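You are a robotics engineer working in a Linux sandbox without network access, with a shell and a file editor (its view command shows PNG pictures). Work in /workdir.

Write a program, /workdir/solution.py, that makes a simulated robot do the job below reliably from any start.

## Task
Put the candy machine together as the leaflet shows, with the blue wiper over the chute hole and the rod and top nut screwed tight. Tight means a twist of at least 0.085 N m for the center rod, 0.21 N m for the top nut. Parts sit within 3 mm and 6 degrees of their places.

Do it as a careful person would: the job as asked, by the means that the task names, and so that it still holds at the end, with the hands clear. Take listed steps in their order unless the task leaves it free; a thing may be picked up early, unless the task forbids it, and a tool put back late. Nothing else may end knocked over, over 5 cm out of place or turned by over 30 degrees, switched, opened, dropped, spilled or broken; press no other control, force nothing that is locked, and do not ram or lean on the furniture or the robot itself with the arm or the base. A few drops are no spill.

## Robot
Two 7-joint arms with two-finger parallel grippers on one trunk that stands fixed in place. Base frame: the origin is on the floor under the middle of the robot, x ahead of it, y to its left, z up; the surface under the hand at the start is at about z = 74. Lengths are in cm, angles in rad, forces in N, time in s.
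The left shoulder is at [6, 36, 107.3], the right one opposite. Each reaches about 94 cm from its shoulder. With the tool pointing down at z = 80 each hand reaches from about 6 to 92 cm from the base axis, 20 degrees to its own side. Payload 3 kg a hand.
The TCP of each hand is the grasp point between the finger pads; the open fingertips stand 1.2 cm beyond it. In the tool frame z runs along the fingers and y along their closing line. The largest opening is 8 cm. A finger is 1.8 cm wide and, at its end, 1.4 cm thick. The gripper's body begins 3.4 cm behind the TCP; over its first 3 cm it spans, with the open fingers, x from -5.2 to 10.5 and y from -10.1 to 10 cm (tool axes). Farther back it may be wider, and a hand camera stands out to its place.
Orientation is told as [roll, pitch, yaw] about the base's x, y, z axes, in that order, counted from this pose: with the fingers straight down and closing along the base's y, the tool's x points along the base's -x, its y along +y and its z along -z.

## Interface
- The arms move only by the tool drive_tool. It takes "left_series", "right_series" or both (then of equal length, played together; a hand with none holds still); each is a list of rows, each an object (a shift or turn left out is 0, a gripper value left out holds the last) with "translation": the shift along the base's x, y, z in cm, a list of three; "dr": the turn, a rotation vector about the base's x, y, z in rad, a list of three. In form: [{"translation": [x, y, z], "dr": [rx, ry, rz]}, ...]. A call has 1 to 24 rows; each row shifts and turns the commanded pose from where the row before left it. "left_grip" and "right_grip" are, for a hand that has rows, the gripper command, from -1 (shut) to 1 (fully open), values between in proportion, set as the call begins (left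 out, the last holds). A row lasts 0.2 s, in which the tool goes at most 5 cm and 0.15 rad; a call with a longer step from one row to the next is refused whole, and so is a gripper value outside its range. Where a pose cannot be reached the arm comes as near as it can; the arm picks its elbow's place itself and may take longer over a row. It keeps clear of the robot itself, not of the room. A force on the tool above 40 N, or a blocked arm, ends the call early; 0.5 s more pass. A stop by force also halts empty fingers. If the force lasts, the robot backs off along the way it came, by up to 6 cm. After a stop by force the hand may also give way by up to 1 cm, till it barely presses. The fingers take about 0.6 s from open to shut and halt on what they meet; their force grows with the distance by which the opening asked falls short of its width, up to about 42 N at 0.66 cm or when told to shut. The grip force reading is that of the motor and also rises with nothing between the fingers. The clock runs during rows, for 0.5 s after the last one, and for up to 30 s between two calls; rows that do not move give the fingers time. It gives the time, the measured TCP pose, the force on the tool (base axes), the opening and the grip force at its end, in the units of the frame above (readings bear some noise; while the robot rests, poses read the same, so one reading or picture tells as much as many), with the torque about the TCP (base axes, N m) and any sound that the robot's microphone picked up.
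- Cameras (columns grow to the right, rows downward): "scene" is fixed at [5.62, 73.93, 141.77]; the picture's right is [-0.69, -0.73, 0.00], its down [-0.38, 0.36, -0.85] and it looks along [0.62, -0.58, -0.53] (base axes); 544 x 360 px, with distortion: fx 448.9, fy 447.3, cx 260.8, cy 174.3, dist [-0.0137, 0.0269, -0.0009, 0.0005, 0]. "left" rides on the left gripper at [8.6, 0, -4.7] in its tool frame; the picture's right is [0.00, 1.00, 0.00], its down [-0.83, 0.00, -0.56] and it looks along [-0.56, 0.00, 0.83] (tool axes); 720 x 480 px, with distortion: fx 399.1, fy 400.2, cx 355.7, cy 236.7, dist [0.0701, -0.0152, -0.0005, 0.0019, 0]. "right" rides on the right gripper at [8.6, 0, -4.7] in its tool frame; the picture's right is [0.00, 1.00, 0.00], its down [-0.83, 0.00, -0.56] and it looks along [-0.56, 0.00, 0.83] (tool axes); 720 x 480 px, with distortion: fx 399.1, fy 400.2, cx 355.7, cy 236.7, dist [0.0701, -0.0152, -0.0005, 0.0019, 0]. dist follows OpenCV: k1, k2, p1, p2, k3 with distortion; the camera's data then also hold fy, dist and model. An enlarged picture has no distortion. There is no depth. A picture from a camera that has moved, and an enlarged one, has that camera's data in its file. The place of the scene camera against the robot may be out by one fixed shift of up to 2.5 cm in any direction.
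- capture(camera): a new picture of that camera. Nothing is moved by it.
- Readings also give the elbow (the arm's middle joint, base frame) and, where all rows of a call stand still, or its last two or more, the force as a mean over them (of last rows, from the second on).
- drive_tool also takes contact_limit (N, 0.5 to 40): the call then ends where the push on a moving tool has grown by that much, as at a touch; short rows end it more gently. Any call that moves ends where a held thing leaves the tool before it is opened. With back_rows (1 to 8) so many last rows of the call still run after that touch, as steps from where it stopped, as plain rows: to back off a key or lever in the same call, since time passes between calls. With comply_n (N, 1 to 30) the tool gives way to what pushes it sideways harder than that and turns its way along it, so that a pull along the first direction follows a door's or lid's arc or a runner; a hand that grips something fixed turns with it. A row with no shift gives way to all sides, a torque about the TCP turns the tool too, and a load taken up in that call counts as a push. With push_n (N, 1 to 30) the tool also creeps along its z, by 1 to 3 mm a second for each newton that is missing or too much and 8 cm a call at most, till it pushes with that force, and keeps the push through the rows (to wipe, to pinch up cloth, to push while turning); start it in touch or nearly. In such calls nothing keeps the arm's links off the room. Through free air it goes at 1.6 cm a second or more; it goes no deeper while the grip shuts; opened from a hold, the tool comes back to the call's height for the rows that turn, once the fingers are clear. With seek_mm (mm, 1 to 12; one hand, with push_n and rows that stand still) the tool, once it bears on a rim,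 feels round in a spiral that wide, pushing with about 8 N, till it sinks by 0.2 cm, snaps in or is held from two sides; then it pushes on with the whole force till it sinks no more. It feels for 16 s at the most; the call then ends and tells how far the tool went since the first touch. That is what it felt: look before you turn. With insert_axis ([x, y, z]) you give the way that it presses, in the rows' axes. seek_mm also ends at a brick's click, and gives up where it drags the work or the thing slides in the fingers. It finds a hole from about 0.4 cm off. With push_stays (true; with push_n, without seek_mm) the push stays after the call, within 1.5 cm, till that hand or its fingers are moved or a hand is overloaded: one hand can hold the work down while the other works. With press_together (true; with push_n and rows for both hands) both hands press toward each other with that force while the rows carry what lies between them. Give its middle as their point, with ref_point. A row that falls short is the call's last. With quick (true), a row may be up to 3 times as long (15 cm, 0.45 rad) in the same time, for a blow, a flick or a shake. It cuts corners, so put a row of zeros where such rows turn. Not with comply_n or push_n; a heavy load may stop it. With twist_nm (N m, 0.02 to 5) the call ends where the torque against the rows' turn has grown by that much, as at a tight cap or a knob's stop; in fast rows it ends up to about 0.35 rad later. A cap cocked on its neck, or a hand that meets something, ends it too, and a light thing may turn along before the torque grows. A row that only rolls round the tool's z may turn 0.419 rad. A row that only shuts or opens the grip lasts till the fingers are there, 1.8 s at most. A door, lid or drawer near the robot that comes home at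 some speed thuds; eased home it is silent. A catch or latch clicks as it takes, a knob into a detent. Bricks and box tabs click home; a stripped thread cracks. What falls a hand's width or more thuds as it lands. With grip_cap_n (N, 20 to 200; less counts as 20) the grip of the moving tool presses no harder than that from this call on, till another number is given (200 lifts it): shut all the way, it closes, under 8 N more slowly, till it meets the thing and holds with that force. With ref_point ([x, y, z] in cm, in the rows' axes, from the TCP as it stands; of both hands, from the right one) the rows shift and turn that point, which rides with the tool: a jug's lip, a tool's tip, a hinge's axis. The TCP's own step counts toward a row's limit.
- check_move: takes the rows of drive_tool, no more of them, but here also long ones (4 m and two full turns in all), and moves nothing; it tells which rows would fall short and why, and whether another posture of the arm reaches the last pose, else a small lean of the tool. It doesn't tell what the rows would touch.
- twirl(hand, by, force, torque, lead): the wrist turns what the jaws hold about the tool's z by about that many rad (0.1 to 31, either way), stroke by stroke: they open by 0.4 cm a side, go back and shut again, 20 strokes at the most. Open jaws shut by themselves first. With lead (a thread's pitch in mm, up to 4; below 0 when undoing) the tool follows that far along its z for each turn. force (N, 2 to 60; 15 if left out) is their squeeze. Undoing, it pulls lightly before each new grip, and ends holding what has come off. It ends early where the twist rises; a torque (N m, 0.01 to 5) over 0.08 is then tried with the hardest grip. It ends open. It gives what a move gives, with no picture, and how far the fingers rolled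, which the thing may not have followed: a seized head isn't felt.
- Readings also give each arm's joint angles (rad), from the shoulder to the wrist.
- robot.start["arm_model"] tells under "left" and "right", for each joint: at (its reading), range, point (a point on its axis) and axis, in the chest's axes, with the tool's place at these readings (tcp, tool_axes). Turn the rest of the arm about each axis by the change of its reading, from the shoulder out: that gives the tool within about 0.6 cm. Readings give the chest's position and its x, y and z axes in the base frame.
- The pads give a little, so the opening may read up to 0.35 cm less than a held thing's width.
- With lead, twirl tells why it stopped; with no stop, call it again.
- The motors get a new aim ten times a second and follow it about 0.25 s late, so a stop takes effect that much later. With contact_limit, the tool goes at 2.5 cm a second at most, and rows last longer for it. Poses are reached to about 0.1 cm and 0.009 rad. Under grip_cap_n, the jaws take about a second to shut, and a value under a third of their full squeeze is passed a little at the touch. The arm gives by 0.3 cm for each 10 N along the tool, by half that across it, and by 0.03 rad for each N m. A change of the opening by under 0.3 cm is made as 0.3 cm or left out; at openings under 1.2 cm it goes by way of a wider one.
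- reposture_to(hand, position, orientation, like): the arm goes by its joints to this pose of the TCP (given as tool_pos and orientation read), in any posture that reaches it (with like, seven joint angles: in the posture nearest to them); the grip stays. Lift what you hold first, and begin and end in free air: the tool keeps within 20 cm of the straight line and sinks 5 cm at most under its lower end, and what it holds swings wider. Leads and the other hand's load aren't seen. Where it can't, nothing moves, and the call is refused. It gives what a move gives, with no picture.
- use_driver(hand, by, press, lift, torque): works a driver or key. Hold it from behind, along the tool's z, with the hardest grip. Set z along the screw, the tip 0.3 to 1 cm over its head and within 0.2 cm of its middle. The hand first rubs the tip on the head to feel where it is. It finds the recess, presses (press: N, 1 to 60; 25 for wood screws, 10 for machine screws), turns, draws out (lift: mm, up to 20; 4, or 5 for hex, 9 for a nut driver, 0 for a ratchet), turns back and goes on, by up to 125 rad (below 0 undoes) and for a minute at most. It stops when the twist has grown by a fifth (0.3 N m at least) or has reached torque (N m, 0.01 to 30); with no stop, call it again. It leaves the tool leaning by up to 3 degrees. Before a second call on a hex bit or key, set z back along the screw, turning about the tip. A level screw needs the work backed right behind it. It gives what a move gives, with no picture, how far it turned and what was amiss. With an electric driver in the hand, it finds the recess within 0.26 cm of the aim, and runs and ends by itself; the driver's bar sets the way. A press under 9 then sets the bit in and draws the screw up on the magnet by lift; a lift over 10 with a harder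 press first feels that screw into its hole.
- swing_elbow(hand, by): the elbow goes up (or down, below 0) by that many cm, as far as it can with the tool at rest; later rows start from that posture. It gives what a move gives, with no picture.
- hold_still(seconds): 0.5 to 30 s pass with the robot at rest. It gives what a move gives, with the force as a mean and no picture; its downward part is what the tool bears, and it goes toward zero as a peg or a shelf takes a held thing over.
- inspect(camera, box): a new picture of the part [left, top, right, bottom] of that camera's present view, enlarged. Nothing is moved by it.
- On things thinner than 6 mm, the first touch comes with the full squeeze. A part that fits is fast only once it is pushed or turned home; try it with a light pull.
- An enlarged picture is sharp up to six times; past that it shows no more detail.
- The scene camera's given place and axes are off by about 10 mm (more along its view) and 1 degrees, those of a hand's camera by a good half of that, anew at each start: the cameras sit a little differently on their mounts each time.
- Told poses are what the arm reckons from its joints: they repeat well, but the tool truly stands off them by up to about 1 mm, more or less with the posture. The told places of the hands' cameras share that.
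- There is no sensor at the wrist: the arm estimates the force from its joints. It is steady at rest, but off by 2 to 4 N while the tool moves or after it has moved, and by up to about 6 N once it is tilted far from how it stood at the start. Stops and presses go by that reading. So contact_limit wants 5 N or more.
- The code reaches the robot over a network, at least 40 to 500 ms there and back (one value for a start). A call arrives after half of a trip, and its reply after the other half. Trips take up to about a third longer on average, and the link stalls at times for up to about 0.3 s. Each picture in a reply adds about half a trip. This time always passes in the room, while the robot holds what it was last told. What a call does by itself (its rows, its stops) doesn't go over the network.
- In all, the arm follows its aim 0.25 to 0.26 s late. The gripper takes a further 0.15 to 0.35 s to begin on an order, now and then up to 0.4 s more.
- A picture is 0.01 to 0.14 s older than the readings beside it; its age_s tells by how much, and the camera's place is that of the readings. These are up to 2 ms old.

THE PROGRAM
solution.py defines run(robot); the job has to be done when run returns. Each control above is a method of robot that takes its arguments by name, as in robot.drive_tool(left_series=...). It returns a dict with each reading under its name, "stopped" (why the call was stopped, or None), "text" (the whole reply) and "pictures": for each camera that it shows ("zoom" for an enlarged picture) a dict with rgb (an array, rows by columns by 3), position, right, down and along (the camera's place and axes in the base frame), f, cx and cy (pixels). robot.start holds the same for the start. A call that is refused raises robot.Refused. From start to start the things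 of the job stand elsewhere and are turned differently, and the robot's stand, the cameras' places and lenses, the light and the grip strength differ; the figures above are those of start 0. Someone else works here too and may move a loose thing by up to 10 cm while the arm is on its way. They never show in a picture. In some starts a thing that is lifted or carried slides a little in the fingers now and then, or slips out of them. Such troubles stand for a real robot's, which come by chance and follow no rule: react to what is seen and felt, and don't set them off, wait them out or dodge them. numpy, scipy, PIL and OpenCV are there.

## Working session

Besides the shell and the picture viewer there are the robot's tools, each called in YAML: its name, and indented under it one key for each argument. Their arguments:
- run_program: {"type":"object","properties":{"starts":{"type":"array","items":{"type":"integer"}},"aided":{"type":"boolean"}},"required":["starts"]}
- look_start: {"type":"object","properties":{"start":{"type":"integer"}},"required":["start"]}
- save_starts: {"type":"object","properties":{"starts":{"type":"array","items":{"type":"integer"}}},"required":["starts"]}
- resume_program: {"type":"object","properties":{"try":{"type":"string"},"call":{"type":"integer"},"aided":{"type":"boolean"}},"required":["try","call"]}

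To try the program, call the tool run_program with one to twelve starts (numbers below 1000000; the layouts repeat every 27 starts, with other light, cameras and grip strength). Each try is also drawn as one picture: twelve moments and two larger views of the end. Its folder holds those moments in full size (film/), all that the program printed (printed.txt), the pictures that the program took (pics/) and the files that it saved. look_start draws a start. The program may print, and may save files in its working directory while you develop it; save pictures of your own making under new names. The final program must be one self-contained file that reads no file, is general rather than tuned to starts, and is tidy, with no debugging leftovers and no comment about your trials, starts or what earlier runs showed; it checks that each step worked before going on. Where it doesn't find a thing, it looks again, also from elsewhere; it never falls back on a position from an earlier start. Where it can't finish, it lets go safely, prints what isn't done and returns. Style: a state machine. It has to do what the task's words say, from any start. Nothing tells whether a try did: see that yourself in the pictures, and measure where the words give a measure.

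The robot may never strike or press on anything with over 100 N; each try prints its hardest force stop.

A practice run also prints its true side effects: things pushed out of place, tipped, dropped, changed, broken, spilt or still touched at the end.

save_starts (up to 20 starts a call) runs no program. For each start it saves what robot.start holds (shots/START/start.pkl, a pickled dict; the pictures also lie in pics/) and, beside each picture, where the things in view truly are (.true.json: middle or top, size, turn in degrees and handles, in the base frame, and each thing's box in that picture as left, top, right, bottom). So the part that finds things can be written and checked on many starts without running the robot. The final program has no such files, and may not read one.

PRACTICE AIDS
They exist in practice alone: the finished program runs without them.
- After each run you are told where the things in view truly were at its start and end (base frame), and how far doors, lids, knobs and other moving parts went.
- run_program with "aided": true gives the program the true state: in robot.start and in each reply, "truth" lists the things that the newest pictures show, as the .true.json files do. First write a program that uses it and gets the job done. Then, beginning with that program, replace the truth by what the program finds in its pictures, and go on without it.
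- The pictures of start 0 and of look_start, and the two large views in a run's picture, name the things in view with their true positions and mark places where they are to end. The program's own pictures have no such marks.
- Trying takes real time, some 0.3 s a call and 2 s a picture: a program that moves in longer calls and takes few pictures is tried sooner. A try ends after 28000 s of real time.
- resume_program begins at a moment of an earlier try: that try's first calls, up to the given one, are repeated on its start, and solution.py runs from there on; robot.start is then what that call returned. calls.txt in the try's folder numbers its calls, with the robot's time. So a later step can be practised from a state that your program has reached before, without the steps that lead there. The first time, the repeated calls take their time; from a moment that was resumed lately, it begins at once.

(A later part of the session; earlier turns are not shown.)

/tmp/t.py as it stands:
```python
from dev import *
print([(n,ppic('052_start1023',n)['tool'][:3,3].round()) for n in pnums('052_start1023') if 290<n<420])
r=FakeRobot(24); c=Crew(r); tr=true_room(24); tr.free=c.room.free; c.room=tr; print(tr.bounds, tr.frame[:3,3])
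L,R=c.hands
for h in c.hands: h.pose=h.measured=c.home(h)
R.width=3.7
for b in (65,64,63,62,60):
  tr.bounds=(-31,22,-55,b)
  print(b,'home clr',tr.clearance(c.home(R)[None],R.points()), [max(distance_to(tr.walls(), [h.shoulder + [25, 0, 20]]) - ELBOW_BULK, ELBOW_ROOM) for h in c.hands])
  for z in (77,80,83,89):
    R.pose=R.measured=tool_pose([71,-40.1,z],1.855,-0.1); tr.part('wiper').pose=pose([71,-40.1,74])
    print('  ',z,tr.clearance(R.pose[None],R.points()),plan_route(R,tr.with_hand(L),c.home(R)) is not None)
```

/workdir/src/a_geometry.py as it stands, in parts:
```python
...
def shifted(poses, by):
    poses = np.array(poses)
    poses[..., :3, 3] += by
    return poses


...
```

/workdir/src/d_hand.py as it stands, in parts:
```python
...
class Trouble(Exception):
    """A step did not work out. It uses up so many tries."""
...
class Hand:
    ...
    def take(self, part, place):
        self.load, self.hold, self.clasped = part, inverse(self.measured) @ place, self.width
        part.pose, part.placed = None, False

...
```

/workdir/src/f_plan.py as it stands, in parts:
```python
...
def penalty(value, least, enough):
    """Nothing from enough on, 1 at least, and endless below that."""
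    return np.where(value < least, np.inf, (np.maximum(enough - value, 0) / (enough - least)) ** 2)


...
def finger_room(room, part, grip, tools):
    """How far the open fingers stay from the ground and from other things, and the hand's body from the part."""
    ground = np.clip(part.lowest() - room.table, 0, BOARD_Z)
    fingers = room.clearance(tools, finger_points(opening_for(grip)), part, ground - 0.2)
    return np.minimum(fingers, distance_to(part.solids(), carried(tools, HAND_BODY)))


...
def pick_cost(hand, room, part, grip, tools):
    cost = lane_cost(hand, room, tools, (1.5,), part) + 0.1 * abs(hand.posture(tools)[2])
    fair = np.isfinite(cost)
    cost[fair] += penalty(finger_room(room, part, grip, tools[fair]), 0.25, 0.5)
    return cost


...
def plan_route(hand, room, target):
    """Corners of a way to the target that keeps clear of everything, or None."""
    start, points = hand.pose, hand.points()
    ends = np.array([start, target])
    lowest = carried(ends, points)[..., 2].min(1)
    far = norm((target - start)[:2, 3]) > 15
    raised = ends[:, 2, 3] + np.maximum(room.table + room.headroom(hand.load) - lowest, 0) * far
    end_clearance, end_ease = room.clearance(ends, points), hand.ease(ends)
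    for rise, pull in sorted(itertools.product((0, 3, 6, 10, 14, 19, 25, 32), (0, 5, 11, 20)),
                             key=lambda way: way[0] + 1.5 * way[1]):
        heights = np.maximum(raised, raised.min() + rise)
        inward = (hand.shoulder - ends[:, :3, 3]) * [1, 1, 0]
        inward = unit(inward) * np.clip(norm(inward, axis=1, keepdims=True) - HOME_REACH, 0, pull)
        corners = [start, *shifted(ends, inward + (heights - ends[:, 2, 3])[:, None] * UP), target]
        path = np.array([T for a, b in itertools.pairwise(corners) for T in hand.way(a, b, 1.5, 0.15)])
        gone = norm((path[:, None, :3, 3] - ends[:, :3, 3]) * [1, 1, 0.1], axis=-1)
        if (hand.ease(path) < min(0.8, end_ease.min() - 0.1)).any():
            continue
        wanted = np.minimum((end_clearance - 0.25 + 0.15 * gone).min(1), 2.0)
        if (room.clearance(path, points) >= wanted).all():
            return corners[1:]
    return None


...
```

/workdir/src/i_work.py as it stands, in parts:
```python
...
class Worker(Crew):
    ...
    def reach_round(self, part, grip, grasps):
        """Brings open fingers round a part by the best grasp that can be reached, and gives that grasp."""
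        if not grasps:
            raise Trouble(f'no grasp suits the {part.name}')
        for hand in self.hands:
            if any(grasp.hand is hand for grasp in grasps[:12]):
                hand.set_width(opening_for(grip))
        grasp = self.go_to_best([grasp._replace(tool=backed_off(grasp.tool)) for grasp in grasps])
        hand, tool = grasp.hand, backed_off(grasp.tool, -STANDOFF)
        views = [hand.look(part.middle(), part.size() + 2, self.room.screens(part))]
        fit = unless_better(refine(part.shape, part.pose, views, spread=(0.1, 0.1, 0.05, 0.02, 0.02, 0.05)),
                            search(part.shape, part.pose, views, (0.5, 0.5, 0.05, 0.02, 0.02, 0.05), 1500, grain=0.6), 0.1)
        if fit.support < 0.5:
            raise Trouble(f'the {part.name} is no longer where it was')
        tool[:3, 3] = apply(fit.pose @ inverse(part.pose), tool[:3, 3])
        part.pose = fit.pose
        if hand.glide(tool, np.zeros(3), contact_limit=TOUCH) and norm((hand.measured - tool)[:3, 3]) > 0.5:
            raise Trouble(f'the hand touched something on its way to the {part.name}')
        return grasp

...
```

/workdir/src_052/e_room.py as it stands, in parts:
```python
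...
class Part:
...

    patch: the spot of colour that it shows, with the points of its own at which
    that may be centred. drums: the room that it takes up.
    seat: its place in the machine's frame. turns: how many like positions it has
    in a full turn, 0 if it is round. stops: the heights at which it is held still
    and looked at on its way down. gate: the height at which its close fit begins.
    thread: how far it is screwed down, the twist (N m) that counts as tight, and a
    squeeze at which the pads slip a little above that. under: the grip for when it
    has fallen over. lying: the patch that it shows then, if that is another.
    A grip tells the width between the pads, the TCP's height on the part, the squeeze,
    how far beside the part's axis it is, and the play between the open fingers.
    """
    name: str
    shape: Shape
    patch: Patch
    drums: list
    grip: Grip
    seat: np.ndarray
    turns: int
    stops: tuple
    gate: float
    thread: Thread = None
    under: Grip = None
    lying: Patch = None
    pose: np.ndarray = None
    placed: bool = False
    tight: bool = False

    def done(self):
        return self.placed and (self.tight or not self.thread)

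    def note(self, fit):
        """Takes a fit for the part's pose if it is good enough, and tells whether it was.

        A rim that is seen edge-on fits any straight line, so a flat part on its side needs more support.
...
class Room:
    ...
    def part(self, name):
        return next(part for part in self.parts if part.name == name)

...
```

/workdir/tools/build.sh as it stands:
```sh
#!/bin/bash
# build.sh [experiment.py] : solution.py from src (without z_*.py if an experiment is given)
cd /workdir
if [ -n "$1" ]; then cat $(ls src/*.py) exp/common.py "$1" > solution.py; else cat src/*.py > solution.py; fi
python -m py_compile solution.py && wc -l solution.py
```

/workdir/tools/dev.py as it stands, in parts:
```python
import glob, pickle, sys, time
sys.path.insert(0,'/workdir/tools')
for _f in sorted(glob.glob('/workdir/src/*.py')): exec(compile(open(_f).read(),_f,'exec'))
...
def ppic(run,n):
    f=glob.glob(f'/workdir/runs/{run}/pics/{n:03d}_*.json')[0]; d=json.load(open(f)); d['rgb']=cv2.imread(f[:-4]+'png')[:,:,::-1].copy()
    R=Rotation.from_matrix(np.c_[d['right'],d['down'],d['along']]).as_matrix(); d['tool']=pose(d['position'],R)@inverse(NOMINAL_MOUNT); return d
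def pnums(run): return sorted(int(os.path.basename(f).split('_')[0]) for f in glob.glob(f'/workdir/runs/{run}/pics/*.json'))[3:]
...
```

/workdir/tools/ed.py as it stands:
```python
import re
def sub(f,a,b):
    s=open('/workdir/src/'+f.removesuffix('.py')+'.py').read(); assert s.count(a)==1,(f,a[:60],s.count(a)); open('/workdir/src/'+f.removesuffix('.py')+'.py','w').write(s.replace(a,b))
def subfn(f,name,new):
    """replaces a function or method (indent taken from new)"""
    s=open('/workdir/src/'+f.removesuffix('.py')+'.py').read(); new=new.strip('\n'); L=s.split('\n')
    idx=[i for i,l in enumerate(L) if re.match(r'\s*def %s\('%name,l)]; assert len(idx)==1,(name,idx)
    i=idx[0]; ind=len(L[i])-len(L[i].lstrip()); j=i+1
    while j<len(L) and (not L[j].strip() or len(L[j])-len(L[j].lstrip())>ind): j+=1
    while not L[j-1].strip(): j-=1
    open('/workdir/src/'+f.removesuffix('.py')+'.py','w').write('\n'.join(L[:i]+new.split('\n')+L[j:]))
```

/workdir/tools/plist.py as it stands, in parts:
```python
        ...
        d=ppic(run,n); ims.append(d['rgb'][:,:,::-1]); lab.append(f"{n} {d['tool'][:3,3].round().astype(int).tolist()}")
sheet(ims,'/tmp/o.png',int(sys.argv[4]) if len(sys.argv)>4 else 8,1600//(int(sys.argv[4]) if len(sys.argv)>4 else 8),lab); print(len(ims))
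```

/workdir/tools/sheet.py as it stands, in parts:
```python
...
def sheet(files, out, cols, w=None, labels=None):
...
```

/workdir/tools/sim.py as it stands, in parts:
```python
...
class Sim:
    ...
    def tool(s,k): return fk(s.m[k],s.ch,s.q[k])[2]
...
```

```bash
cd /workdir && cat > /tmp/e.py <<'EOF'
import sys; sys.path.insert(0,'/workdir/tools')
from ed import *
sub('f_plan',"""        corners = [start, *shifted(ends, inward""","""        inward[:, 1] -= hand.outward * np.clip(hand.outward * (ends[:, 1, 3] - hand.shoulder[1]) + 6, 0, pull)
        corners = [start, *shifted(ends, inward""")
EOF
python /tmp/e.py; tools/py /tmp/t.py | tail -25
```

```text
65 home clr [3.] [np.float64(14.210000000000008), np.float64(3.789999999999992)]
   77 [0.561] True
   80 [3.] True
   83 [3.] True
   89 [3.] True
64 home clr [3.] [np.float64(14.210000000000008), 3.5]
   77 [0.561] True
   80 [2.312] True
   83 [2.312] True
   89 [2.312] True
63 home clr [3.] [np.float64(14.210000000000008), 3.5]
   77 [0.561] True
   80 [1.312] True
   83 [1.312] True
   89 [1.312] True
62 home clr [3.] [np.float64(14.210000000000008), 3.5]
   77 [0.312] True
   80 [0.312] True
   83 [0.312] True
   89 [0.312] True
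60 home clr [2.052] [np.float64(14.210000000000008), 3.5]
   77 [-1.688] True
   80 [-1.688] True
   83 [-1.688] True
   89 [-1.688] True
```

```bash
cd /workdir && cat > /tmp/e.py <<'EOF'
import sys; sys.path.insert(0,'/workdir/tools')
from ed import *
sub('e_room',"""    has fallen over. lying: the patch that it shows then, if that is another.
""","""    has fallen over. lying: the patch that it shows then, if that is another.
    blocked: the closing lines with which the fingers have met something beside it.
""")
sub('e_room',"""    pose: np.ndarray = None
    placed""","""    pose: np.ndarray = None
    blocked: tuple = ()
    placed""")
sub('d_hand',"part.pose, part.placed = None, False","part.pose, part.blocked, part.placed = None, (), False")
sub('f_plan',"""    cost[fair] += penalty(finger_room(room, part, grip, tools[fair]), 0.25, 0.5)
    return cost
""","""    cost[fair] += penalty(finger_room(room, part, grip, tools[fair]), 0.25, 0.5)
    return cost + sum(6 * (tools[:, :3, 1] @ line) ** 8 for line in part.blocked)
""")
sub('i_work',"""> 0.5:
            raise Trouble(f'the hand touched""","""> 0.5:
            part.blocked += (tool[:3, 1],)
            raise Trouble(f'the hand touched""")
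EOF
python /tmp/e.py; (OMP_NUM_THREADS=1 OPENBLAS_NUM_THREADS=1 timeout 1500 tools/py tools/sim.py all > /tmp/sim_after.txt 2>&1; cut -c1-110 /tmp/sim_after.txt | grep -v "FINISH dish. reposture")
```

```text
0/0 ok t=1109+55 e=1.5 (SURVEY  y=48 j=[-0.1  0.4  0.1  1.8 -0.1  0.9 -2. ]) sw=2 j2=-0.24 hh=19 out=1
    [LOCATE nut] reposture
1/0 ok t=1015+30 e=11.0 (PICK nut y=31 j=[-0.4  0.5 -0.5  2.4 -0.   0.6 -0.7]) sw=3 j2=-0.62 hh=22 out=0
    [PREPARE ] HIT left -3
    [PREPARE ] HIT left -2
    [PREPARE ] HIT left -4
    [SURVEY ] HIT left -4
    [SURVEY ] reposture
    [PICK gear] reposture
2/0 ok t=1170+62 e=0.9 (SURVEY  y=47 j=[-0.1  0.4  0.2  1.8 -0.2  0.9 -1.9]) sw=3 j2=-0.08 hh=8SET_DOWN nut ri
    [LOCATE nut] reposture
3/0 ok t=1087+39 e=4.3 (SURVEY  y=46 j=[-0.2  0.9  0.1  1.2  0.   1.  -1.2]) sw=5 j2=-0.28 hh=23 out=0
4/0 ok t=1026+41 e=2.6 (PICK wiper y=49 j=[-0.2  0.5  0.2  2.1  0.5  0.5 -1.9]) sw=3 j2=-0.12 hh=21 out=0
5/0 ok t=1068+37 e=5.0 (SURVEY  y=46 j=[-0.4  0.4  0.3  1.9 -0.2  0.8 -2.4]) sw=18 j2=-0.30 hh=22 out=0
6/0 ok t=1118+31 e=6.2 (SURVEY  y=42 j=[-0.4  0.6  0.4  1.6 -0.2  0.9 -3.1]) sw=11 j2=-0.41 hh=27 out=0
    [PICK nut] reposture
7/0 ok t=1086+31 e=1.2 (SURVEY  y=42 j=[-0.   0.5 -0.   1.4 -0.1  1.2 -1.1]) sw=9 j2=-0.26 hh=25 out=0
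8/0 ok t=1041+33 e=4.9 (PICK wiper y=46 j=[-0.3  0.7  0.2  2.   0.   0.6 -1.9]) sw=10 j2=-0.68 hh=22 out=0
9/0 ok t=1060+35 e=5.5 (SURVEY  y=42 j=[-0.4  0.5  0.3  1.6 -0.2  1.  -2.9]) sw=11 j2=-0.52 hh=24 out=0
10/0 ok t=1043+34 e=2.6 (SURVEY  y=49 j=[-0.2  0.6  0.3  1.4 -0.2  1.2 -2. ]) sw=3 j2=-0.25 hh=21 out=0
11/0 ok t=1046+34 e=0.1 (SURVEY  y=46 j=[ 0.4 -0.  -0.4  1.9 -0.1  1.4 -0.4]) sw=3 j2=-0.35 hh=21 out=0
12/0 ok t=1025+40 e=0.0 (SCREW rod y=46 j=[ 0.4 -0.  -0.3  1.9 -0.1  1.4 -0.4]) sw=2 j2=-0.37 hh=18 out=0
    [PICK dish] reposture
13/0 ok t=1055+32 e=-0.0 (FINISH dish y=46 j=[ 0.4 -0.  -0.3  1.9 -0.   1.4 -0.4]) sw=3 j2=-0.35 hh=17 out=0
14/0 ok t=1045+33 e=0.9 (SURVEY  y=47 j=[-0.1  0.7  0.2  1.1 -0.2  1.3 -2. ]) sw=3 j2=-0.15 hh=19 out=0
15/0 ok t=1046+42 e=2.6 (SURVEY  y=44 j=[-0.1  0.7  0.1  1.4 -0.1  1.  -1.8]) sw=2 j2=-0.18 hh=22 out=0
16/0 ok t=1086+34 e=1.7 (SURVEY  y=43 j=[-0.1  0.3  0.   2.  -0.1  0.8 -1.9]) sw=5 j2=-0.33 hh=23 out=0
17/0 ok t=1064+36 e=3.8 (SURVEY  y=45 j=[-0.2  0.6  0.3  1.3 -0.2  1.2 -2.1]) sw=13 j2=-0.39 hh=20 out=0
18/0 ok t=1068+36 e=0.2 (SURVEY  y=46 j=[-0.   0.6  0.1  1.3 -0.1  1.2 -2. ]) sw=12 j2=-0.08 hh=19 out=0
19/0 ok t=1032+35 e=0.2 (SURVEY  y=46 j=[-0.   0.6  0.   1.2 -0.1  1.2 -1.8]) sw=2 j2=-0.06 hh=21 out=0
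20/0 ok t=1035+38 e=0.9 (SURVEY  y=42 j=[ 0.2 -0.1 -0.3  2.4 -0.1  0.8 -0.5]) sw=2 j2=-0.15 hh=23 out=0
21/0 ok t=1053+37 e=-0.1 (SCREW nut y=46 j=[ 0.3 -0.  -0.2  1.9 -0.   1.4 -0.4]) sw=6 j2=-0.11 hh=19 out=0
22/0 ok t=1234+48 e=6.0 (SURVEY  y=42 j=[-0.5  0.4  0.4  1.9 -0.2  0.9 -2.8]) sw=10 j2=-0.18 hh=9SET_DOWN nut 
    [LOCATE nut] reposture
23/0 ok t=1043+40 e=2.8 (SURVEY  y=39 j=[-0.1  0.5  0.1  1.4 -0.1  1.2 -1.9]) sw=3 j2=-0.13 hh=19 out=0
24/0 ok t=1046+33 e=0.5 (SURVEY  y=47 j=[-0.1  0.5  0.2  1.5 -0.2  1.2 -1.7]) sw=4 j2=-0.35 hh=20 out=0
25/0 ok t=1099+37 e=3.4 (SURVEY  y=45 j=[-0.3  0.6  0.4  1.6 -0.3  1.  -2.7]) sw=12 j2=-0.24 hh=22 out=0
    [PICK nut] reposture
26/0 ok t=1055+43 e=3.5 (SURVEY  y=45 j=[-0.2  0.6  0.2  1.4 -0.2  1.2 -1.8]) sw=5 j2=-0.52 hh=22 out=0
```

```bash
cd /workdir && (OMP_NUM_THREADS=1 OPENBLAS_NUM_THREADS=1 timeout 570 tools/py tools/sim.py 0,4,10,11,12,13,14,18,19,21,24,6,9,23 4 0 3 > /tmp/sim_mv.txt 2>&1; cut -c1-130 /tmp/sim_mv.txt | grep -v "FINISH dish. reposture")
```

```text
0/3 ok t=1264+75 e=1.5 (SURVEY  y=48 j=[-0.1  0.4  0.1  1.8 -0.1  0.9 -2. ]) sw=4 j2=-0.24 hh=19 out=1
4/3 ok t=1203+55 e=2.6 (PICK wiper y=49 j=[-0.2  0.5  0.2  2.1  0.5  0.5 -1.9]) sw=5 j2=-0.12 hh=21 out=0
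10/3 ok t=1090+44 e=2.6 (SURVEY  y=49 j=[-0.2  0.6  0.3  1.4 -0.2  1.2 -2. ]) sw=4 j2=-0.25 hh=21 out=0
11/3 ok t=1301+56 e=0.2 (LOCATE gear y=46 j=[ 0.5 -0.  -0.4  1.9 -0.1  1.4 -0.4]) sw=5 j2=-0.35 hh=21 out=1
12/3 ok t=1126+54 e=1.1 (FIND rod y=47 j=[-0.2  0.6  0.3  1.5 -0.3  0.9 -2.6]) sw=3 j2=-0.37 hh=18 out=0
    [LOCATE rod] reposture
13/3 ok t=1150+39 e=-0.0 (SCREW nut y=46 j=[ 0.3 -0.  -0.3  1.9 -0.   1.4 -0.4]) sw=4 j2=-0.35 hh=17 out=0
14/3 ok t=1094+53 e=0.9 (SURVEY  y=47 j=[-0.1  0.7  0.2  1.1 -0.2  1.3 -2. ]) sw=4 j2=-0.15 hh=19 out=0
18/3 ok t=1113+33 e=0.7 (FIND rod y=47 j=[-0.1  0.6  0.3  1.5 -0.3  0.9 -2.6]) sw=12 j2=-0.08 hh=19 out=0
19/3 ok t=1081+33 e=0.2 (SURVEY  y=46 j=[-0.   0.6  0.   1.2 -0.1  1.2 -1.8]) sw=4 j2=-0.06 hh=21 out=0
21/3 ok t=1099+49 e=-0.1 (SCREW nut y=46 j=[ 0.3 -0.  -0.2  1.9 -0.   1.4 -0.4]) sw=7 j2=-0.04 hh=19 out=0
24/3 ok t=1138+35 e=2.0 (PICK wiper y=48 j=[-0.1  1.1  0.2  1.1  0.2  0.8 -1.1]) sw=2 j2=-0.35 hh=20 out=0
6/3 ok t=1320+47 e=6.5 (FIND gear y=43 j=[-0.3  0.8  0.2  1.2 -0.2  1.1 -2.7]) sw=21 j2=-0.41 hh=27 out=0
    [LOCATE lid] reposture
9/3 ok t=1169+39 e=5.5 (SURVEY  y=42 j=[-0.4  0.5  0.3  1.6 -0.2  1.  -2.9]) sw=19 j2=-0.52 hh=18 out=0
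23/3 ok t=1187+61 e=2.8 (SURVEY  y=39 j=[-0.1  0.5  0.1  1.4 -0.1  1.2 -1.9]) sw=4 j2=-0.13 hh=19 out=0
    [LOCATE nut] reposture
    [PICK dish] reposture
```

```bash
cd /workdir && tools/build.sh && rm -rf src_055 && cp -r src src_055
```

```text
2405 solution.py
```

run_program:
  starts: [1035,1036,1037,1038,1039,1040,1041,1042,1043,1044,1045,1046]

```text
start 1035: the program ran to its end; ended at 1363 s after 811 calls; force stops 0; side effects: none; picture: runs/055_start1035/film.png
truly, at the start (base frame, cm): drive gear middle [58.1, -29.1, 76.1], turned 34.0 degrees; portion wheel middle [74.0, -17.5, 76.1], turned -21.0 degrees; wiper middle [69.7, -39.7, 75.8], turned -26.0 degrees; globe middle [76.1, 44.5, 80.4], turned -153.0 degrees; globe lid middle [63.0, 39.3, 75.7], turned 87.0 degrees; catch dish middle [70.3, 14.5, 75.9], turned -47.0 degrees; center rod middle [76.4, -38.0, 80.3], turned 13.0 degrees; top nut middle [71.4, -30.2, 76.0], turned -121.0 degrees; candy machine base middle [70.8, 0.2, 80.5], turned -90.0 degrees; candy machine handle middle [74.0, -6.6, 78.1], turned to -720.0 degrees (shut -720.0, open 720.0); wheel board middle [69.0, -28.4, 75.1], turned -77.0 degrees; globe board middle [71.6, 28.9, 74.4], turned -85.0 degrees
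truly, at the end (base frame, cm): drive gear middle [74.0, 0.1, 82.4], turned 150.0 degrees; portion wheel middle [74.0, 0.1, 83.0], turned -90.0 degrees; wiper middle [72.5, 0.1, 85.1], turned -90.0 degrees; globe middle [74.0, 0.1, 89.2], turned 179.0 degrees; globe lid middle [74.0, 0.1, 95.0], turned -72.0 degrees; catch dish middle [64.6, 0.4, 76.0], turned 111.0 degrees; center rod middle [74.0, 0.2, 91.5], turned 104.0 degrees; top nut middle [74.0, 0.2, 96.9], turned -158.0 degrees; wheel board middle [69.0, -28.4, 75.1], turned -77.0 degrees; globe board middle [71.6, 28.9, 74.4], turned -85.0 degrees
truly, parts that move: candy machine handle turns from -720 (shut) to 720 (open) degrees: -720 at the start, -720 to -720 on the way, -720 at the end
fit: the globe does not go down into its seat
fit: the base is no longer where it was

start 1036: the program ran to its end; ended at 1314 s after 794 calls; force stops 0; side effects: none; picture: runs/055_start1036/film.png
truly, at the start (base frame, cm): drive gear middle [61.0, -15.2, 76.3], turned -148.0 degrees; portion wheel middle [75.8, -14.9, 76.1], turned 141.0 degrees; wiper middle [63.2, -29.7, 75.8], turned 94.0 degrees; globe middle [75.0, 49.3, 80.5], turned 5.0 degrees; globe lid middle [75.7, 25.2, 75.7], turned 16.0 degrees; catch dish middle [66.4, 31.4, 75.9], turned 73.0 degrees; center rod middle [73.8, -28.9, 80.3], turned 2.0 degrees; top nut middle [59.9, -4.6, 76.0], turned 61.0 degrees; wheel board middle [68.5, -18.1, 75.1], turned -88.0 degrees; candy machine base middle [70.8, 10.2, 80.5], turned -90.0 degrees; candy machine handle middle [74.0, 3.4, 78.1], turned to -720.0 degrees (shut -720.0, open 720.0); globe board middle [68.8, 36.9, 74.4], turned -105.0 degrees; candy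 machine leaflet middle [94.5, 14.0, 87.3], turned -91.0 degrees
truly, at the end (base frame, cm): portion wheel middle [73.9, 10.0, 83.0], turned -150.0 degrees; wiper middle [72.4, 10.1, 85.1], turned -90.0 degrees; globe middle [74.0, 10.1, 89.2], turned -69.0 degrees; globe lid middle [74.0, 10.1, 95.0], turned -129.0 degrees; catch dish middle [64.6, 10.1, 76.0], turned -175.0 degrees; center rod middle [74.0, 10.1, 91.5], turned 138.0 degrees; top nut middle [74.0, 10.1, 96.9], turned -171.0 degrees; globe board middle [68.8, 36.9, 74.4], turned -105.0 degrees; wheel board middle [68.5, -18.1, 75.1], turned -88.0 degrees
truly, parts that move: candy machine handle turns from -720 (shut) to 720 (open) degrees: -720 at the start, -720 to -720 on the way, -720 at the end
pick: the dish is no longer where it was

start 1037: the program ran to its end; ended at 1526 s after 842 calls; force stops 0; side effects: none; picture: runs/055_start1037/film.png
truly, at the start (base frame, cm): drive gear middle [78.0, -18.7, 76.0], turned -59.0 degrees; portion wheel middle [60.9, -13.2, 76.1], turned -11.0 degrees; wiper middle [58.6, -30.4, 75.6], turned -168.0 degrees; globe middle [61.6, 40.8, 80.5], turned -152.0 degrees; globe lid middle [79.7, 28.0, 75.6], turned -108.0 degrees; catch dish middle [71.3, 27.5, 75.9], turned -97.0 degrees; center rod middle [70.8, -26.7, 80.3], turned -7.0 degrees; top nut middle [69.6, -3.9, 76.0], turned -65.0 degrees; wheel board middle [67.1, -15.2, 75.1], turned -97.0 degrees; candy machine base middle [70.8, 10.2, 80.5], turned -90.0 degrees; candy machine handle middle [74.0, 3.4, 78.1], turned to -720.0 degrees (shut -720.0, open 720.0)
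truly, at the end (base frame, cm): drive gear middle [74.0, 10.2, 82.4], turned 29.0 degrees; portion wheel middle [74.0, 10.2, 83.0], turned 29.0 degrees; wiper middle [72.5, 10.2, 85.1], turned -91.0 degrees; globe middle [74.1, 10.2, 89.2], turned -141.0 degrees; globe lid middle [74.1, 10.2, 95.0], turned -84.0 degrees; catch dish middle [64.6, 10.4, 76.0], turned 18.0 degrees; center rod middle [74.1, 10.2, 91.5], turned 117.0 degrees; top nut middle [74.1, 10.2, 96.9], turned 6.0 degrees; globe board middle [69.4, 36.9, 74.4], turned -91.0 degrees
truly, parts that move: candy machine handle turns from -720 (shut) to 720 (open) degrees: -720 at the start, -720 to -720 on the way, -720 at the end
pick: the gear slipped out of the fingers
fit: the gear slipped out of the fingers

start 1038: the program ran to its end; ended at 1215 s after 716 calls; force stops 1, the hardest at 40 N; side effects: none; picture: runs/055_start1038/film.png
truly, at the start (base frame, cm): drive gear middle [59.0, -21.3, 76.2], turned 88.0 degrees; portion wheel middle [77.6, -5.7, 76.1], turned -78.0 degrees; wiper middle [73.0, -20.8, 75.8], turned 47.0 degrees; globe middle [60.7, 52.7, 80.5], turned -173.0 degrees; globe lid middle [74.6, 30.9, 75.7], turned -147.0 degrees; catch dish middle [60.8, 24.5, 75.9], turned 130.0 degrees; center rod middle [74.5, -28.0, 80.3], turned 0.0 degrees; top nut middle [64.4, -5.0, 76.0], turned 163.0 degrees; candy machine base middle [70.8, 10.2, 80.5], turned -90.0 degrees; candy machine handle middle [74.0, 3.4, 78.1], turned to -720.0 degrees (shut -720.0, open 720.0); globe board middle [65.6, 37.7, 74.4], turned -90.0 degrees; candy machine leaflet middle [94.7, 8.0, 87.3], turned -91.0 degrees; wheel board middle [69.6, -16.9,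 75.1], turned -90.0 degrees
truly, at the end (base frame, cm): portion wheel middle [74.0, 10.2, 83.0], turned -29.0 degrees; wiper middle [72.4, 10.3, 85.1], turned -91.0 degrees; globe middle [74.0, 10.2, 89.2], turned -175.0 degrees; globe lid middle [74.0, 10.2, 95.0], turned 46.0 degrees; catch dish middle [64.6, 10.3, 76.0], turned 110.0 degrees; center rod middle [74.0, 10.2, 91.5], turned 139.0 degrees; top nut middle [73.9, 10.2, 96.9], turned -65.0 degrees; globe board middle [65.6, 37.7, 74.4], turned -90.0 degrees
truly, parts that move: candy machine handle turns from -720 (shut) to 720 (open) degrees: -720 at the start, -720 to -720 on the way, -720 at the end

start 1039: the program ran to its end; ended at 1607 s after 730 calls; force stops 0; side effects: none; picture: runs/055_start1039/film.png
truly, at the start (base frame, cm): drive gear middle [68.5, -9.8, 76.3], turned -94.0 degrees; portion wheel middle [81.6, -8.0, 76.1], turned -129.0 degrees; wiper middle [65.1, -21.9, 75.5], turned -146.0 degrees; globe middle [86.6, 48.6, 80.3], turned 46.0 degrees; globe lid middle [73.9, 32.7, 75.7], turned -110.0 degrees; catch dish middle [65.0, 21.9, 75.5], turned 3.0 degrees; center rod middle [81.4, -25.1, 80.3], turned -2.0 degrees; top nut middle [83.9, -18.0, 76.0], turned 11.0 degrees; wheel board middle [76.7, -14.0, 75.1], turned -92.0 degrees; candy machine base middle [75.8, 10.2, 80.5], turned -90.0 degrees; candy machine handle middle [79.0, 3.4, 78.1], turned to -720.0 degrees (shut -720.0, open 720.0); globe board middle [75.5, 38.1, 74.4], turned -87.0 degrees
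truly, at the end (base frame, cm): portion wheel middle [78.9, 10.1, 83.0], turned 150.0 degrees; wiper middle [77.4, 10.1, 85.1], turned -89.0 degrees; globe middle [79.0, 10.2, 89.2], turned 16.0 degrees; globe lid middle [79.0, 10.2, 95.0], turned 99.0 degrees; catch dish middle [69.5, 10.2, 76.0], turned 147.0 degrees; center rod middle [78.9, 10.2, 91.5], turned 90.0 degrees; globe board middle [75.5, 38.1, 74.4], turned -87.0 degrees
truly, parts that move: candy machine handle turns from -720 (shut) to 720 (open) degrees: -720 at the start, -720 to -720 on the way, -720 at the end

start 1040: the program ran to its end; ended at 1698 s after 887 calls; force stops 0; side effects: none; picture: runs/055_start1040/film.png
truly, at the start (base frame, cm): drive gear middle [58.5, -17.8, 75.4], turned 171.0 degrees; portion wheel middle [62.3, -5.1, 76.0], turned 160.0 degrees; wiper middle [61.7, -27.5, 75.6], turned 114.0 degrees; globe middle [72.9, 49.8, 80.5], turned -85.0 degrees; globe lid middle [74.5, 25.7, 75.7], turned 125.0 degrees; catch dish middle [58.5, 28.4, 75.6], turned 105.0 degrees; center rod middle [77.4, -27.7, 80.3], turned -2.0 degrees; top nut middle [79.8, -14.4, 76.0], turned 135.0 degrees; candy machine base middle [70.8, 10.2, 80.5], turned -90.0 degrees; wheel board middle [72.7, -16.5, 75.1], turned -92.0 degrees; candy machine handle middle [74.0, 3.4, 78.1], turned to -720.0 degrees (shut -720.0, open 720.0); globe board middle [71.1, 38.1, 74.4], turned -99.0 degrees; candy machine leaflet middle [94.6, 10.2, 87.3], turned -90.0 degrees
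truly, at the end (base frame, cm): portion wheel middle [74.0, 10.2, 83.0], turned 89.0 degrees; wiper middle [72.5, 10.3, 85.1], turned -93.0 degrees; globe middle [74.0, 10.2, 89.2], turned -96.0 degrees; globe lid middle [74.0, 10.2, 95.0], turned -28.0 degrees; catch dish middle [64.6, 10.3, 76.0], turned 27.0 degrees; center rod middle [74.0, 10.2, 91.5], turned 103.0 degrees; top nut middle [74.0, 10.2, 96.9], turned 114.0 degrees; globe board middle [71.1, 38.1, 74.4], turned -99.0 degrees
truly, parts that move: candy machine handle turns from -720 (shut) to 720 (open) degrees: -720 at the start, -720 to -720 on the way, -720 at the end
pick: the lid slipped out of the fingers
fit: the dish slipped out of the fingers

start 1041: the program ran to its end; ended at 1336 s after 755 calls; force stops 0; side effects: none; picture: runs/055_start1041/film.png
truly, at the start (base frame, cm): drive gear middle [58.0, -11.6, 75.9], turned 85.0 degrees; portion wheel middle [68.6, -14.0, 76.1], turned 175.0 degrees; wiper middle [66.1, -24.2, 75.8], turned -13.0 degrees; globe middle [76.5, 49.6, 80.4], turned 3.0 degrees; globe lid middle [74.1, 24.3, 75.7], turned 13.0 degrees; catch dish middle [61.1, 18.6, 75.5], turned -64.0 degrees; center rod middle [73.7, -33.3, 80.3], turned -3.0 degrees; top nut middle [78.0, -37.5, 76.0], turned -92.0 degrees; candy machine base middle [70.8, 5.2, 80.5], turned -90.0 degrees; candy machine handle middle [74.0, -1.6, 78.1], turned to -720.0 degrees (shut -720.0, open 720.0); globe board middle [72.6, 32.9, 74.4], turned -90.0 degrees; wheel board middle [69.3, -22.0, 75.1], turned -93.0 degrees; candy machine leaflet middle [94.6, 5.2, 87.3], turned -90.0 degrees
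truly, at the end (base frame, cm): drive gear middle [74.0, 5.1, 82.4], turned -90.0 degrees; portion wheel middle [74.0, 5.1, 83.0], turned -90.0 degrees; wiper middle [72.4, 5.1, 85.1], turned -90.0 degrees; globe middle [74.0, 5.2, 89.2], turned -173.0 degrees; globe lid middle [74.0, 5.1, 95.0], turned -133.0 degrees; catch dish middle [64.5, 5.2, 76.0], turned 81.0 degrees; center rod middle [74.0, 5.1, 91.5], turned 117.0 degrees; top nut middle [74.0, 5.1, 96.9], turned -30.0 degrees; globe board middle [72.6, 32.9, 74.4], turned -90.0 degrees; wheel board middle [69.3, -22.0, 75.1], turned -93.0 degrees
truly, parts that move: candy machine handle turns from -720 (shut) to 720 (open) degrees: -720 at the start, -720 to -720 on the way, -720 at the end
check: the dish is 0.13 cm beside its seat, 0.22 cm above it and 8 degrees off

start 1042: the program ran to its end; ended at 1650 s after 899 calls; force stops 0; side effects: none; picture: runs/055_start1042/film.png
truly, at the start (base frame, cm): drive gear middle [63.7, -24.4, 76.0], turned 50.0 degrees; portion wheel middle [66.3, -8.9, 76.1], turned -174.0 degrees; wiper middle [64.6, -36.4, 75.8], turned -123.0 degrees; globe middle [79.4, 46.2, 80.5], turned -167.0 degrees; globe lid middle [83.1, 25.0, 75.7], turned -147.0 degrees; catch dish middle [65.5, 24.7, 75.6], turned 82.0 degrees; center rod middle [79.7, -33.2, 80.3], turned -2.0 degrees; top nut middle [84.7, -28.6, 76.0], turned 24.0 degrees; candy machine base middle [75.8, 5.2, 80.5], turned -90.0 degrees; candy machine handle middle [79.0, -1.6, 78.1], turned to -720.0 degrees (shut -720.0, open 720.0); wheel board middle [75.1, -22.0, 75.1], turned -92.0 degrees; globe board middle [75.8, 36.8, 74.4], turned -87.0 degrees; candy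 machine leaflet middle [99.5, 12.7, 87.3], turned -88.0 degrees
truly, at the end (base frame, cm): portion wheel middle [79.1, 5.0, 83.0], turned -91.0 degrees; wiper middle [77.6, 5.1, 85.1], turned -90.0 degrees; globe middle [79.1, 5.1, 89.2], turned 72.0 degrees; globe lid middle [79.1, 5.1, 95.0], turned -108.0 degrees; catch dish middle [69.7, 5.1, 76.0], turned -100.0 degrees; center rod middle [79.1, 5.1, 91.5], turned 135.0 degrees; top nut middle [79.1, 5.1, 96.9], turned 37.0 degrees; globe board middle [75.8, 36.8, 74.4], turned -87.0 degrees
truly, parts that move: candy machine handle turns from -720 (shut) to 720 (open) degrees: -720 at the start, -720 to -720 on the way, -720 at the end
pick: the globe is no longer where it was

start 1043: the program ran to its end; ended at 1506 s after 910 calls; force stops 0; side effects: none; picture: runs/055_start1043/film.png
truly, at the start (base frame, cm): drive gear middle [61.9, -23.9, 76.1], turned 80.0 degrees; portion wheel middle [72.9, -15.2, 76.1], turned 158.0 degrees; wiper middle [63.6, -36.2, 75.8], turned -100.0 degrees; globe middle [69.7, 44.6, 80.5], turned 51.0 degrees; globe lid middle [77.4, 27.8, 75.7], turned -36.0 degrees; catch dish middle [62.9, 25.1, 75.9], turned 175.0 degrees; center rod middle [77.7, -35.8, 80.3], turned -1.0 degrees; top nut middle [78.6, -31.2, 76.0], turned 98.0 degrees; candy machine base middle [70.8, 5.2, 80.5], turned -90.0 degrees; candy machine handle middle [74.0, -1.6, 78.1], turned to -720.0 degrees (shut -720.0, open 720.0); wheel board middle [72.8, -24.7, 75.1], turned -91.0 degrees; globe board middle [68.1, 30.8, 74.4], turned -98.0 degrees
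truly, at the end (base frame, cm): drive gear middle [74.0, 5.2, 82.4], turned -90.0 degrees; portion wheel middle [74.1, 5.2, 83.0], turned -90.0 degrees; wiper middle [72.5, 5.2, 85.1], turned -90.0 degrees; globe middle [74.1, 5.2, 89.2], turned -89.0 degrees; globe lid middle [74.1, 5.2, 95.0], turned 163.0 degrees; catch dish middle [64.7, 5.3, 76.0], turned 157.0 degrees; center rod middle [74.0, 5.2, 91.5], turned 149.0 degrees; globe board middle [68.1, 30.8, 74.4], turned -98.0 degrees; wheel board middle [72.8, -24.7, 75.1], turned -91.0 degrees
truly, parts that move: candy machine handle turns from -720 (shut) to 720 (open) degrees: -720 at the start, -720 to -720 on the way, -720 at the end
fit: the gear slipped out of the fingers
pass_over: the gear slipped out of the fingers
pick: the fingers missed the dish

start 1044: the program ran to its end; ended at 1360 s after 809 calls; force stops 0; side effects: none; picture: runs/055_start1044/film.png
truly, at the start (base frame, cm): drive gear middle [62.1, -9.3, 76.3], turned -65.0 degrees; portion wheel middle [73.3, -6.8, 76.1], turned -50.0 degrees; wiper middle [81.3, -29.7, 75.6], turned -178.0 degrees; globe middle [71.9, 47.0, 80.5], turned -91.0 degrees; globe lid middle [69.0, 29.5, 75.7], turned -129.0 degrees; catch dish middle [60.0, 45.5, 75.9], turned -172.0 degrees; center rod middle [74.8, -27.3, 80.3], turned 0.0 degrees; top nut middle [78.4, -21.9, 76.0], turned -12.0 degrees; globe board middle [66.0, 40.8, 74.4], turned -96.0 degrees; candy machine base middle [70.8, 10.2, 80.5], turned -90.0 degrees; wheel board middle [69.8, -16.3, 75.1], turned -90.0 degrees; candy machine handle middle [74.0, 3.4, 78.1], turned to -720.0 degrees (shut -720.0, open 720.0); candy machine leaflet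 middle [93.8, 14.9, 87.3], turned -93.0 degrees
truly, at the end (base frame, cm): portion wheel middle [74.0, 10.2, 83.0], turned 29.0 degrees; wiper middle [72.5, 10.2, 85.1], turned -90.0 degrees; globe middle [74.0, 10.2, 89.2], turned -146.0 degrees; globe lid middle [74.1, 10.2, 95.0], turned 67.0 degrees; catch dish middle [64.6, 10.2, 76.0], turned 7.0 degrees; center rod middle [74.0, 10.2, 91.5], turned 113.0 degrees; top nut middle [74.0, 10.2, 96.9], turned -20.0 degrees; globe board middle [66.0, 40.8, 74.4], turned -96.0 degrees
truly, parts that move: candy machine handle turns from -720 (shut) to 720 (open) degrees: -720 at the start, -720 to -720 on the way, -720 at the end

start 1045: the program ran to its end; ended at 1334 s after 800 calls; force stops 0; side effects: none; picture: runs/055_start1045/film.png
truly, at the start (base frame, cm): drive gear middle [81.2, -22.4, 76.3], turned -20.0 degrees; portion wheel middle [72.9, -10.7, 76.1], turned 132.0 degrees; wiper middle [66.2, -25.6, 75.8], turned -81.0 degrees; globe middle [77.7, 52.8, 80.3], turned -80.0 degrees; globe lid middle [72.0, 31.6, 75.7], turned -56.0 degrees; catch dish middle [59.0, 39.7, 75.8], turned 179.0 degrees; center rod middle [77.5, -29.4, 80.3], turned 3.0 degrees; top nut middle [58.5, -6.6, 75.1], turned -160.0 degrees; wheel board middle [71.9, -18.6, 75.1], turned -87.0 degrees; candy machine base middle [70.8, 10.2, 80.5], turned -90.0 degrees; candy machine handle middle [74.0, 3.4, 78.1], turned to -720.0 degrees (shut -720.0, open 720.0)
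truly, at the end (base frame, cm): drive gear middle [74.0, 10.2, 82.4], turned 29.0 degrees; portion wheel middle [74.0, 10.2, 83.0], turned -151.0 degrees; wiper middle [72.5, 10.2, 85.1], turned -91.0 degrees; globe middle [74.0, 10.2, 89.2], turned -170.0 degrees; globe lid middle [74.1, 10.2, 95.0], turned 150.0 degrees; catch dish middle [64.6, 10.3, 76.0], turned 30.0 degrees; center rod middle [74.0, 10.2, 91.5], turned 104.0 degrees; top nut middle [74.0, 10.2, 96.9], turned 3.0 degrees; globe board middle [69.3, 38.2, 74.4], turned -100.0 degrees
truly, parts that move: candy machine handle turns from -720 (shut) to 720 (open) degrees: -720 at the start, -720 to -720 on the way, -720 at the end
pick: the wiper slipped out of the fingers

start 1046: the program ran to its end; ended at 1411 s after 825 calls; force stops 1, the hardest at 66 N; side effects: none; picture: runs/055_start1046/film.png
truly, at the start (base frame, cm): drive gear middle [58.8, -6.6, 75.4], turned -143.0 degrees; portion wheel middle [78.5, -11.3, 76.1], turned 177.0 degrees; wiper middle [59.7, -35.7, 75.8], turned -102.0 degrees; globe middle [62.8, 39.3, 80.5], turned -7.0 degrees; globe lid middle [81.2, 35.4, 75.3], turned -163.0 degrees; catch dish middle [61.1, 19.6, 75.9], turned -14.0 degrees; center rod middle [74.8, -34.3, 80.3], turned -4.0 degrees; top nut middle [80.1, -25.1, 76.0], turned -179.0 degrees; globe board middle [69.4, 31.4, 74.4], turned -94.0 degrees; wheel board middle [70.5, -23.0, 75.1], turned -94.0 degrees; candy machine base middle [70.8, 5.2, 80.5], turned -90.0 degrees; candy machine handle middle [74.0, -1.6, 78.1], turned to -720.0 degrees (shut -720.0, open 720.0)
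truly, at the end (base frame, cm): drive gear middle [74.0, 5.2, 82.4], turned 149.0 degrees; portion wheel middle [74.0, 5.2, 83.0], turned -151.0 degrees; wiper middle [72.4, 5.2, 85.1], turned -91.0 degrees; globe middle [73.9, 5.1, 89.2], turned -167.0 degrees; globe lid middle [73.9, 5.1, 95.0], turned -133.0 degrees; catch dish middle [64.5, 5.2, 76.0], turned -117.0 degrees; center rod middle [74.0, 5.2, 91.5], turned 135.0 degrees; top nut middle [74.0, 5.2, 96.9], turned -138.0 degrees; globe board middle [69.4, 31.4, 74.4], turned -94.0 degrees; wheel board middle [70.5, -23.0, 75.1], turned -94.0 degrees
truly, parts that move: candy machine handle turns from -720 (shut) to 720 (open) degrees: -720 at the start, -720 to -720 on the way, -720 at the end
pick: the globe is not in the fingers as it should be
recover: the globe slipped out of the fingers
fit: the dish slipped out of the fingers
```

```bash
cd /workdir; grep -n "SEAT_X" src/b_models.py; grep -n "def dish_shape" -A4 src/b_models.py; cat > /tmp/t.py <<'EOF'
from dev import *
ims=[];lab=[]
for s in (1039,1043):
    run=f'055_start{s}'; N=pnums(run); gaps=[b for a,b in zip(N,N[1:]) if b-a>60]; i=N.index(gaps[-1])
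    for n in (N[i],N[i+2]): ims.append(ppic(run,n)['rgb'][:,:,::-1]); lab.append(f'{s} {n}')
run='055_start1041'; N=pnums(run)
for n in N[-8:]: ims.append(ppic(run,n)['rgb'][:,:,::-1]); lab.append(f'1041 {n}')
sheet(ims,'/tmp/o.png',4,400,lab)
EOF
tools/py /tmp/t.py; grep -h -i -n "stop\|force" runs/055_start1046/calls.txt runs/055_start1038/calls.txt | head
```

```text
119:SEAT_X, FLOOR_Z, LEDGE_Z, RIM_Z, SQUARE_Z, POST_Z = 9.41, 6.98, 9.56, 10.1, 11.9, 13.1
142:        shape.rim(r, 1.306, (SEAT_X, 0))
143:    shape.rim(3.36, 0.32, (SEAT_X, 0), (-1.2, 1.2))
114:def dish_shape():
115-    return turned([(0, 0), (2.097, 0), (2.097, 0.73), (2.7, 2.0), (2.537, 2.0), (1.89, 0.3), (0, 0.3)],
116-                  [1, 3, 4, 5], [1, 2], 0.14)
117-
118-
```

View /tmp/o.png

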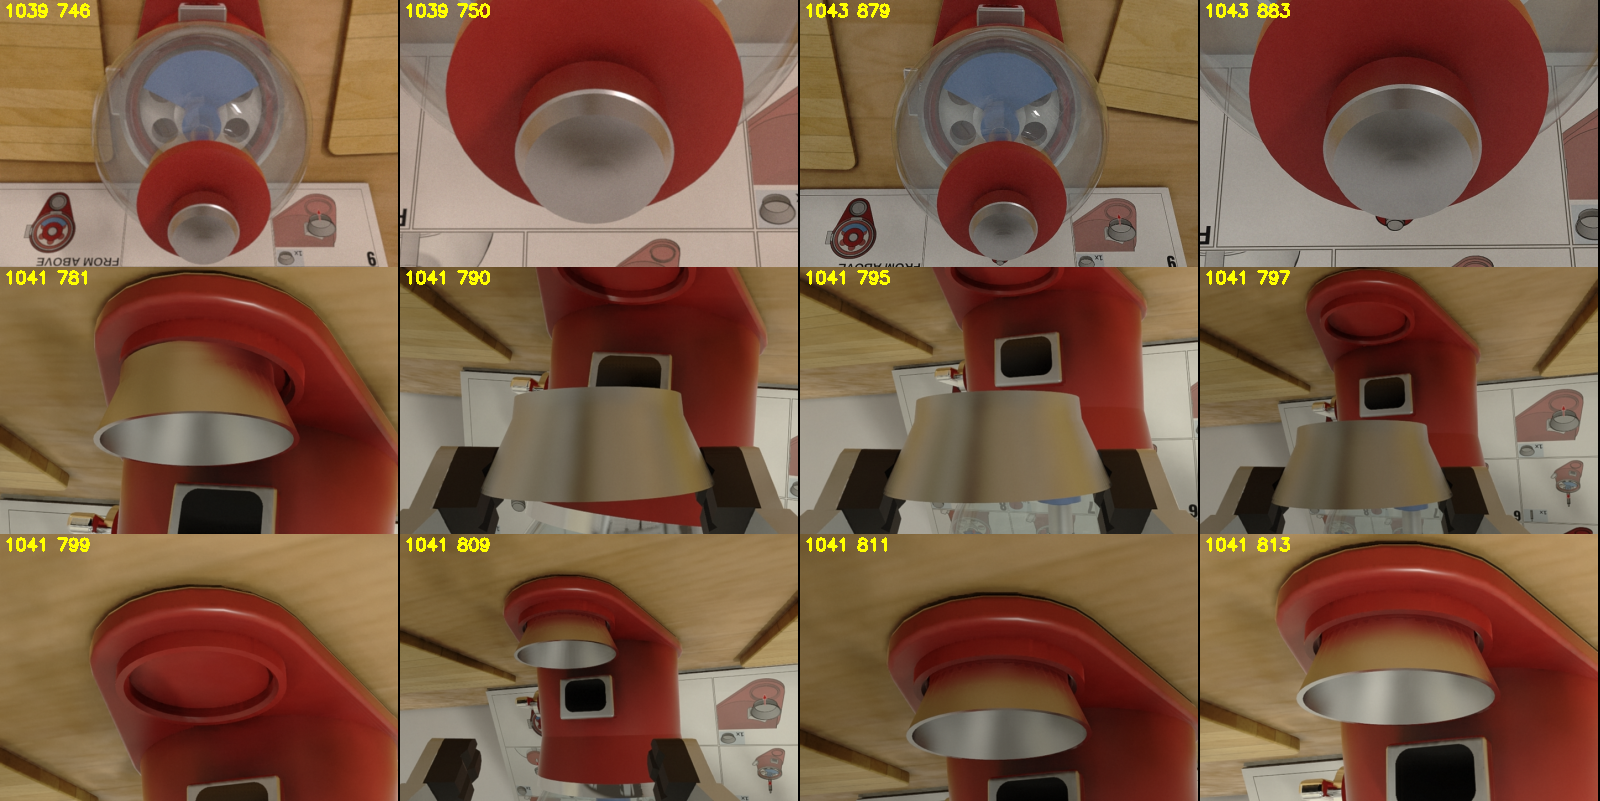

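```bash
cd /workdir && sed -n 136,144p src/b_models.py; cat > /tmp/t.py <<'EOF'
from dev import *
run='055_start1046'
print([(n,ppic(run,n)['tool'][:3,3].round().astype(int).tolist()) for n in pnums(run) if 480<n<720])
EOF
tools/py /tmp/t.py; cat runs/055_start1046/printed.txt
```

```text
    for side in (-1.608, 1.608):
        shape.line([6.39, side, 3.45], [6.39, side, 5.49])
    for z in (3.45, 5.49):
        shape.line([6.39, -1.608, z], [6.39, 1.608, z])
    shape.spacing = 0.2
    for r in (2.237, 2.597):
        shape.rim(r, 1.306, (SEAT_X, 0))
    shape.rim(3.36, 0.32, (SEAT_X, 0), (-1.2, 1.2))
    return shape
[(487, [63, 39, 91]), (494, [66, 17, 112]), (496, [66, 17, 112]), (502, [67, -3, 105]), (508, [57, 41, 104]), (512, [69, 42, 104]), (517, [72, 41, 105]), (521, [53, 42, 105]), (526, [63, 38, 92]), (536, [63, 39, 92]), (542, [74, 5, 111]), (544, [74, 5, 111]), (546, [74, 5, 111]), (550, [74, 5, 98]), (552, [74, 5, 98]), (554, [74, 5, 98]), (565, [73, 6, 101]), (567, [73, 6, 101]), (569, [73, 6, 101]), (575, [82, 35, 82]), (585, [82, 35, 82]), (590, [74, 5, 102]), (592, [74, 5, 102]), (594, [74, 5, 102]), (605, [73, 5, 102]), (607, [73, 5, 102]), (609, [73, 5, 102]), (616, [80, -24, 83]), (626, [80, -25, 82]), (634, [74, 5, 101]), (636, [74, 5, 101]), (638, [74, 5, 101]), (648, [73, 5, 104]), (650, [73, 5, 104]), (652, [73, 5, 104]), (662, [74, 5, 104])]
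pick: the globe is not in the fingers as it should be
recover: the globe slipped out of the fingers
fit: the dish slipped out of the fingers
```

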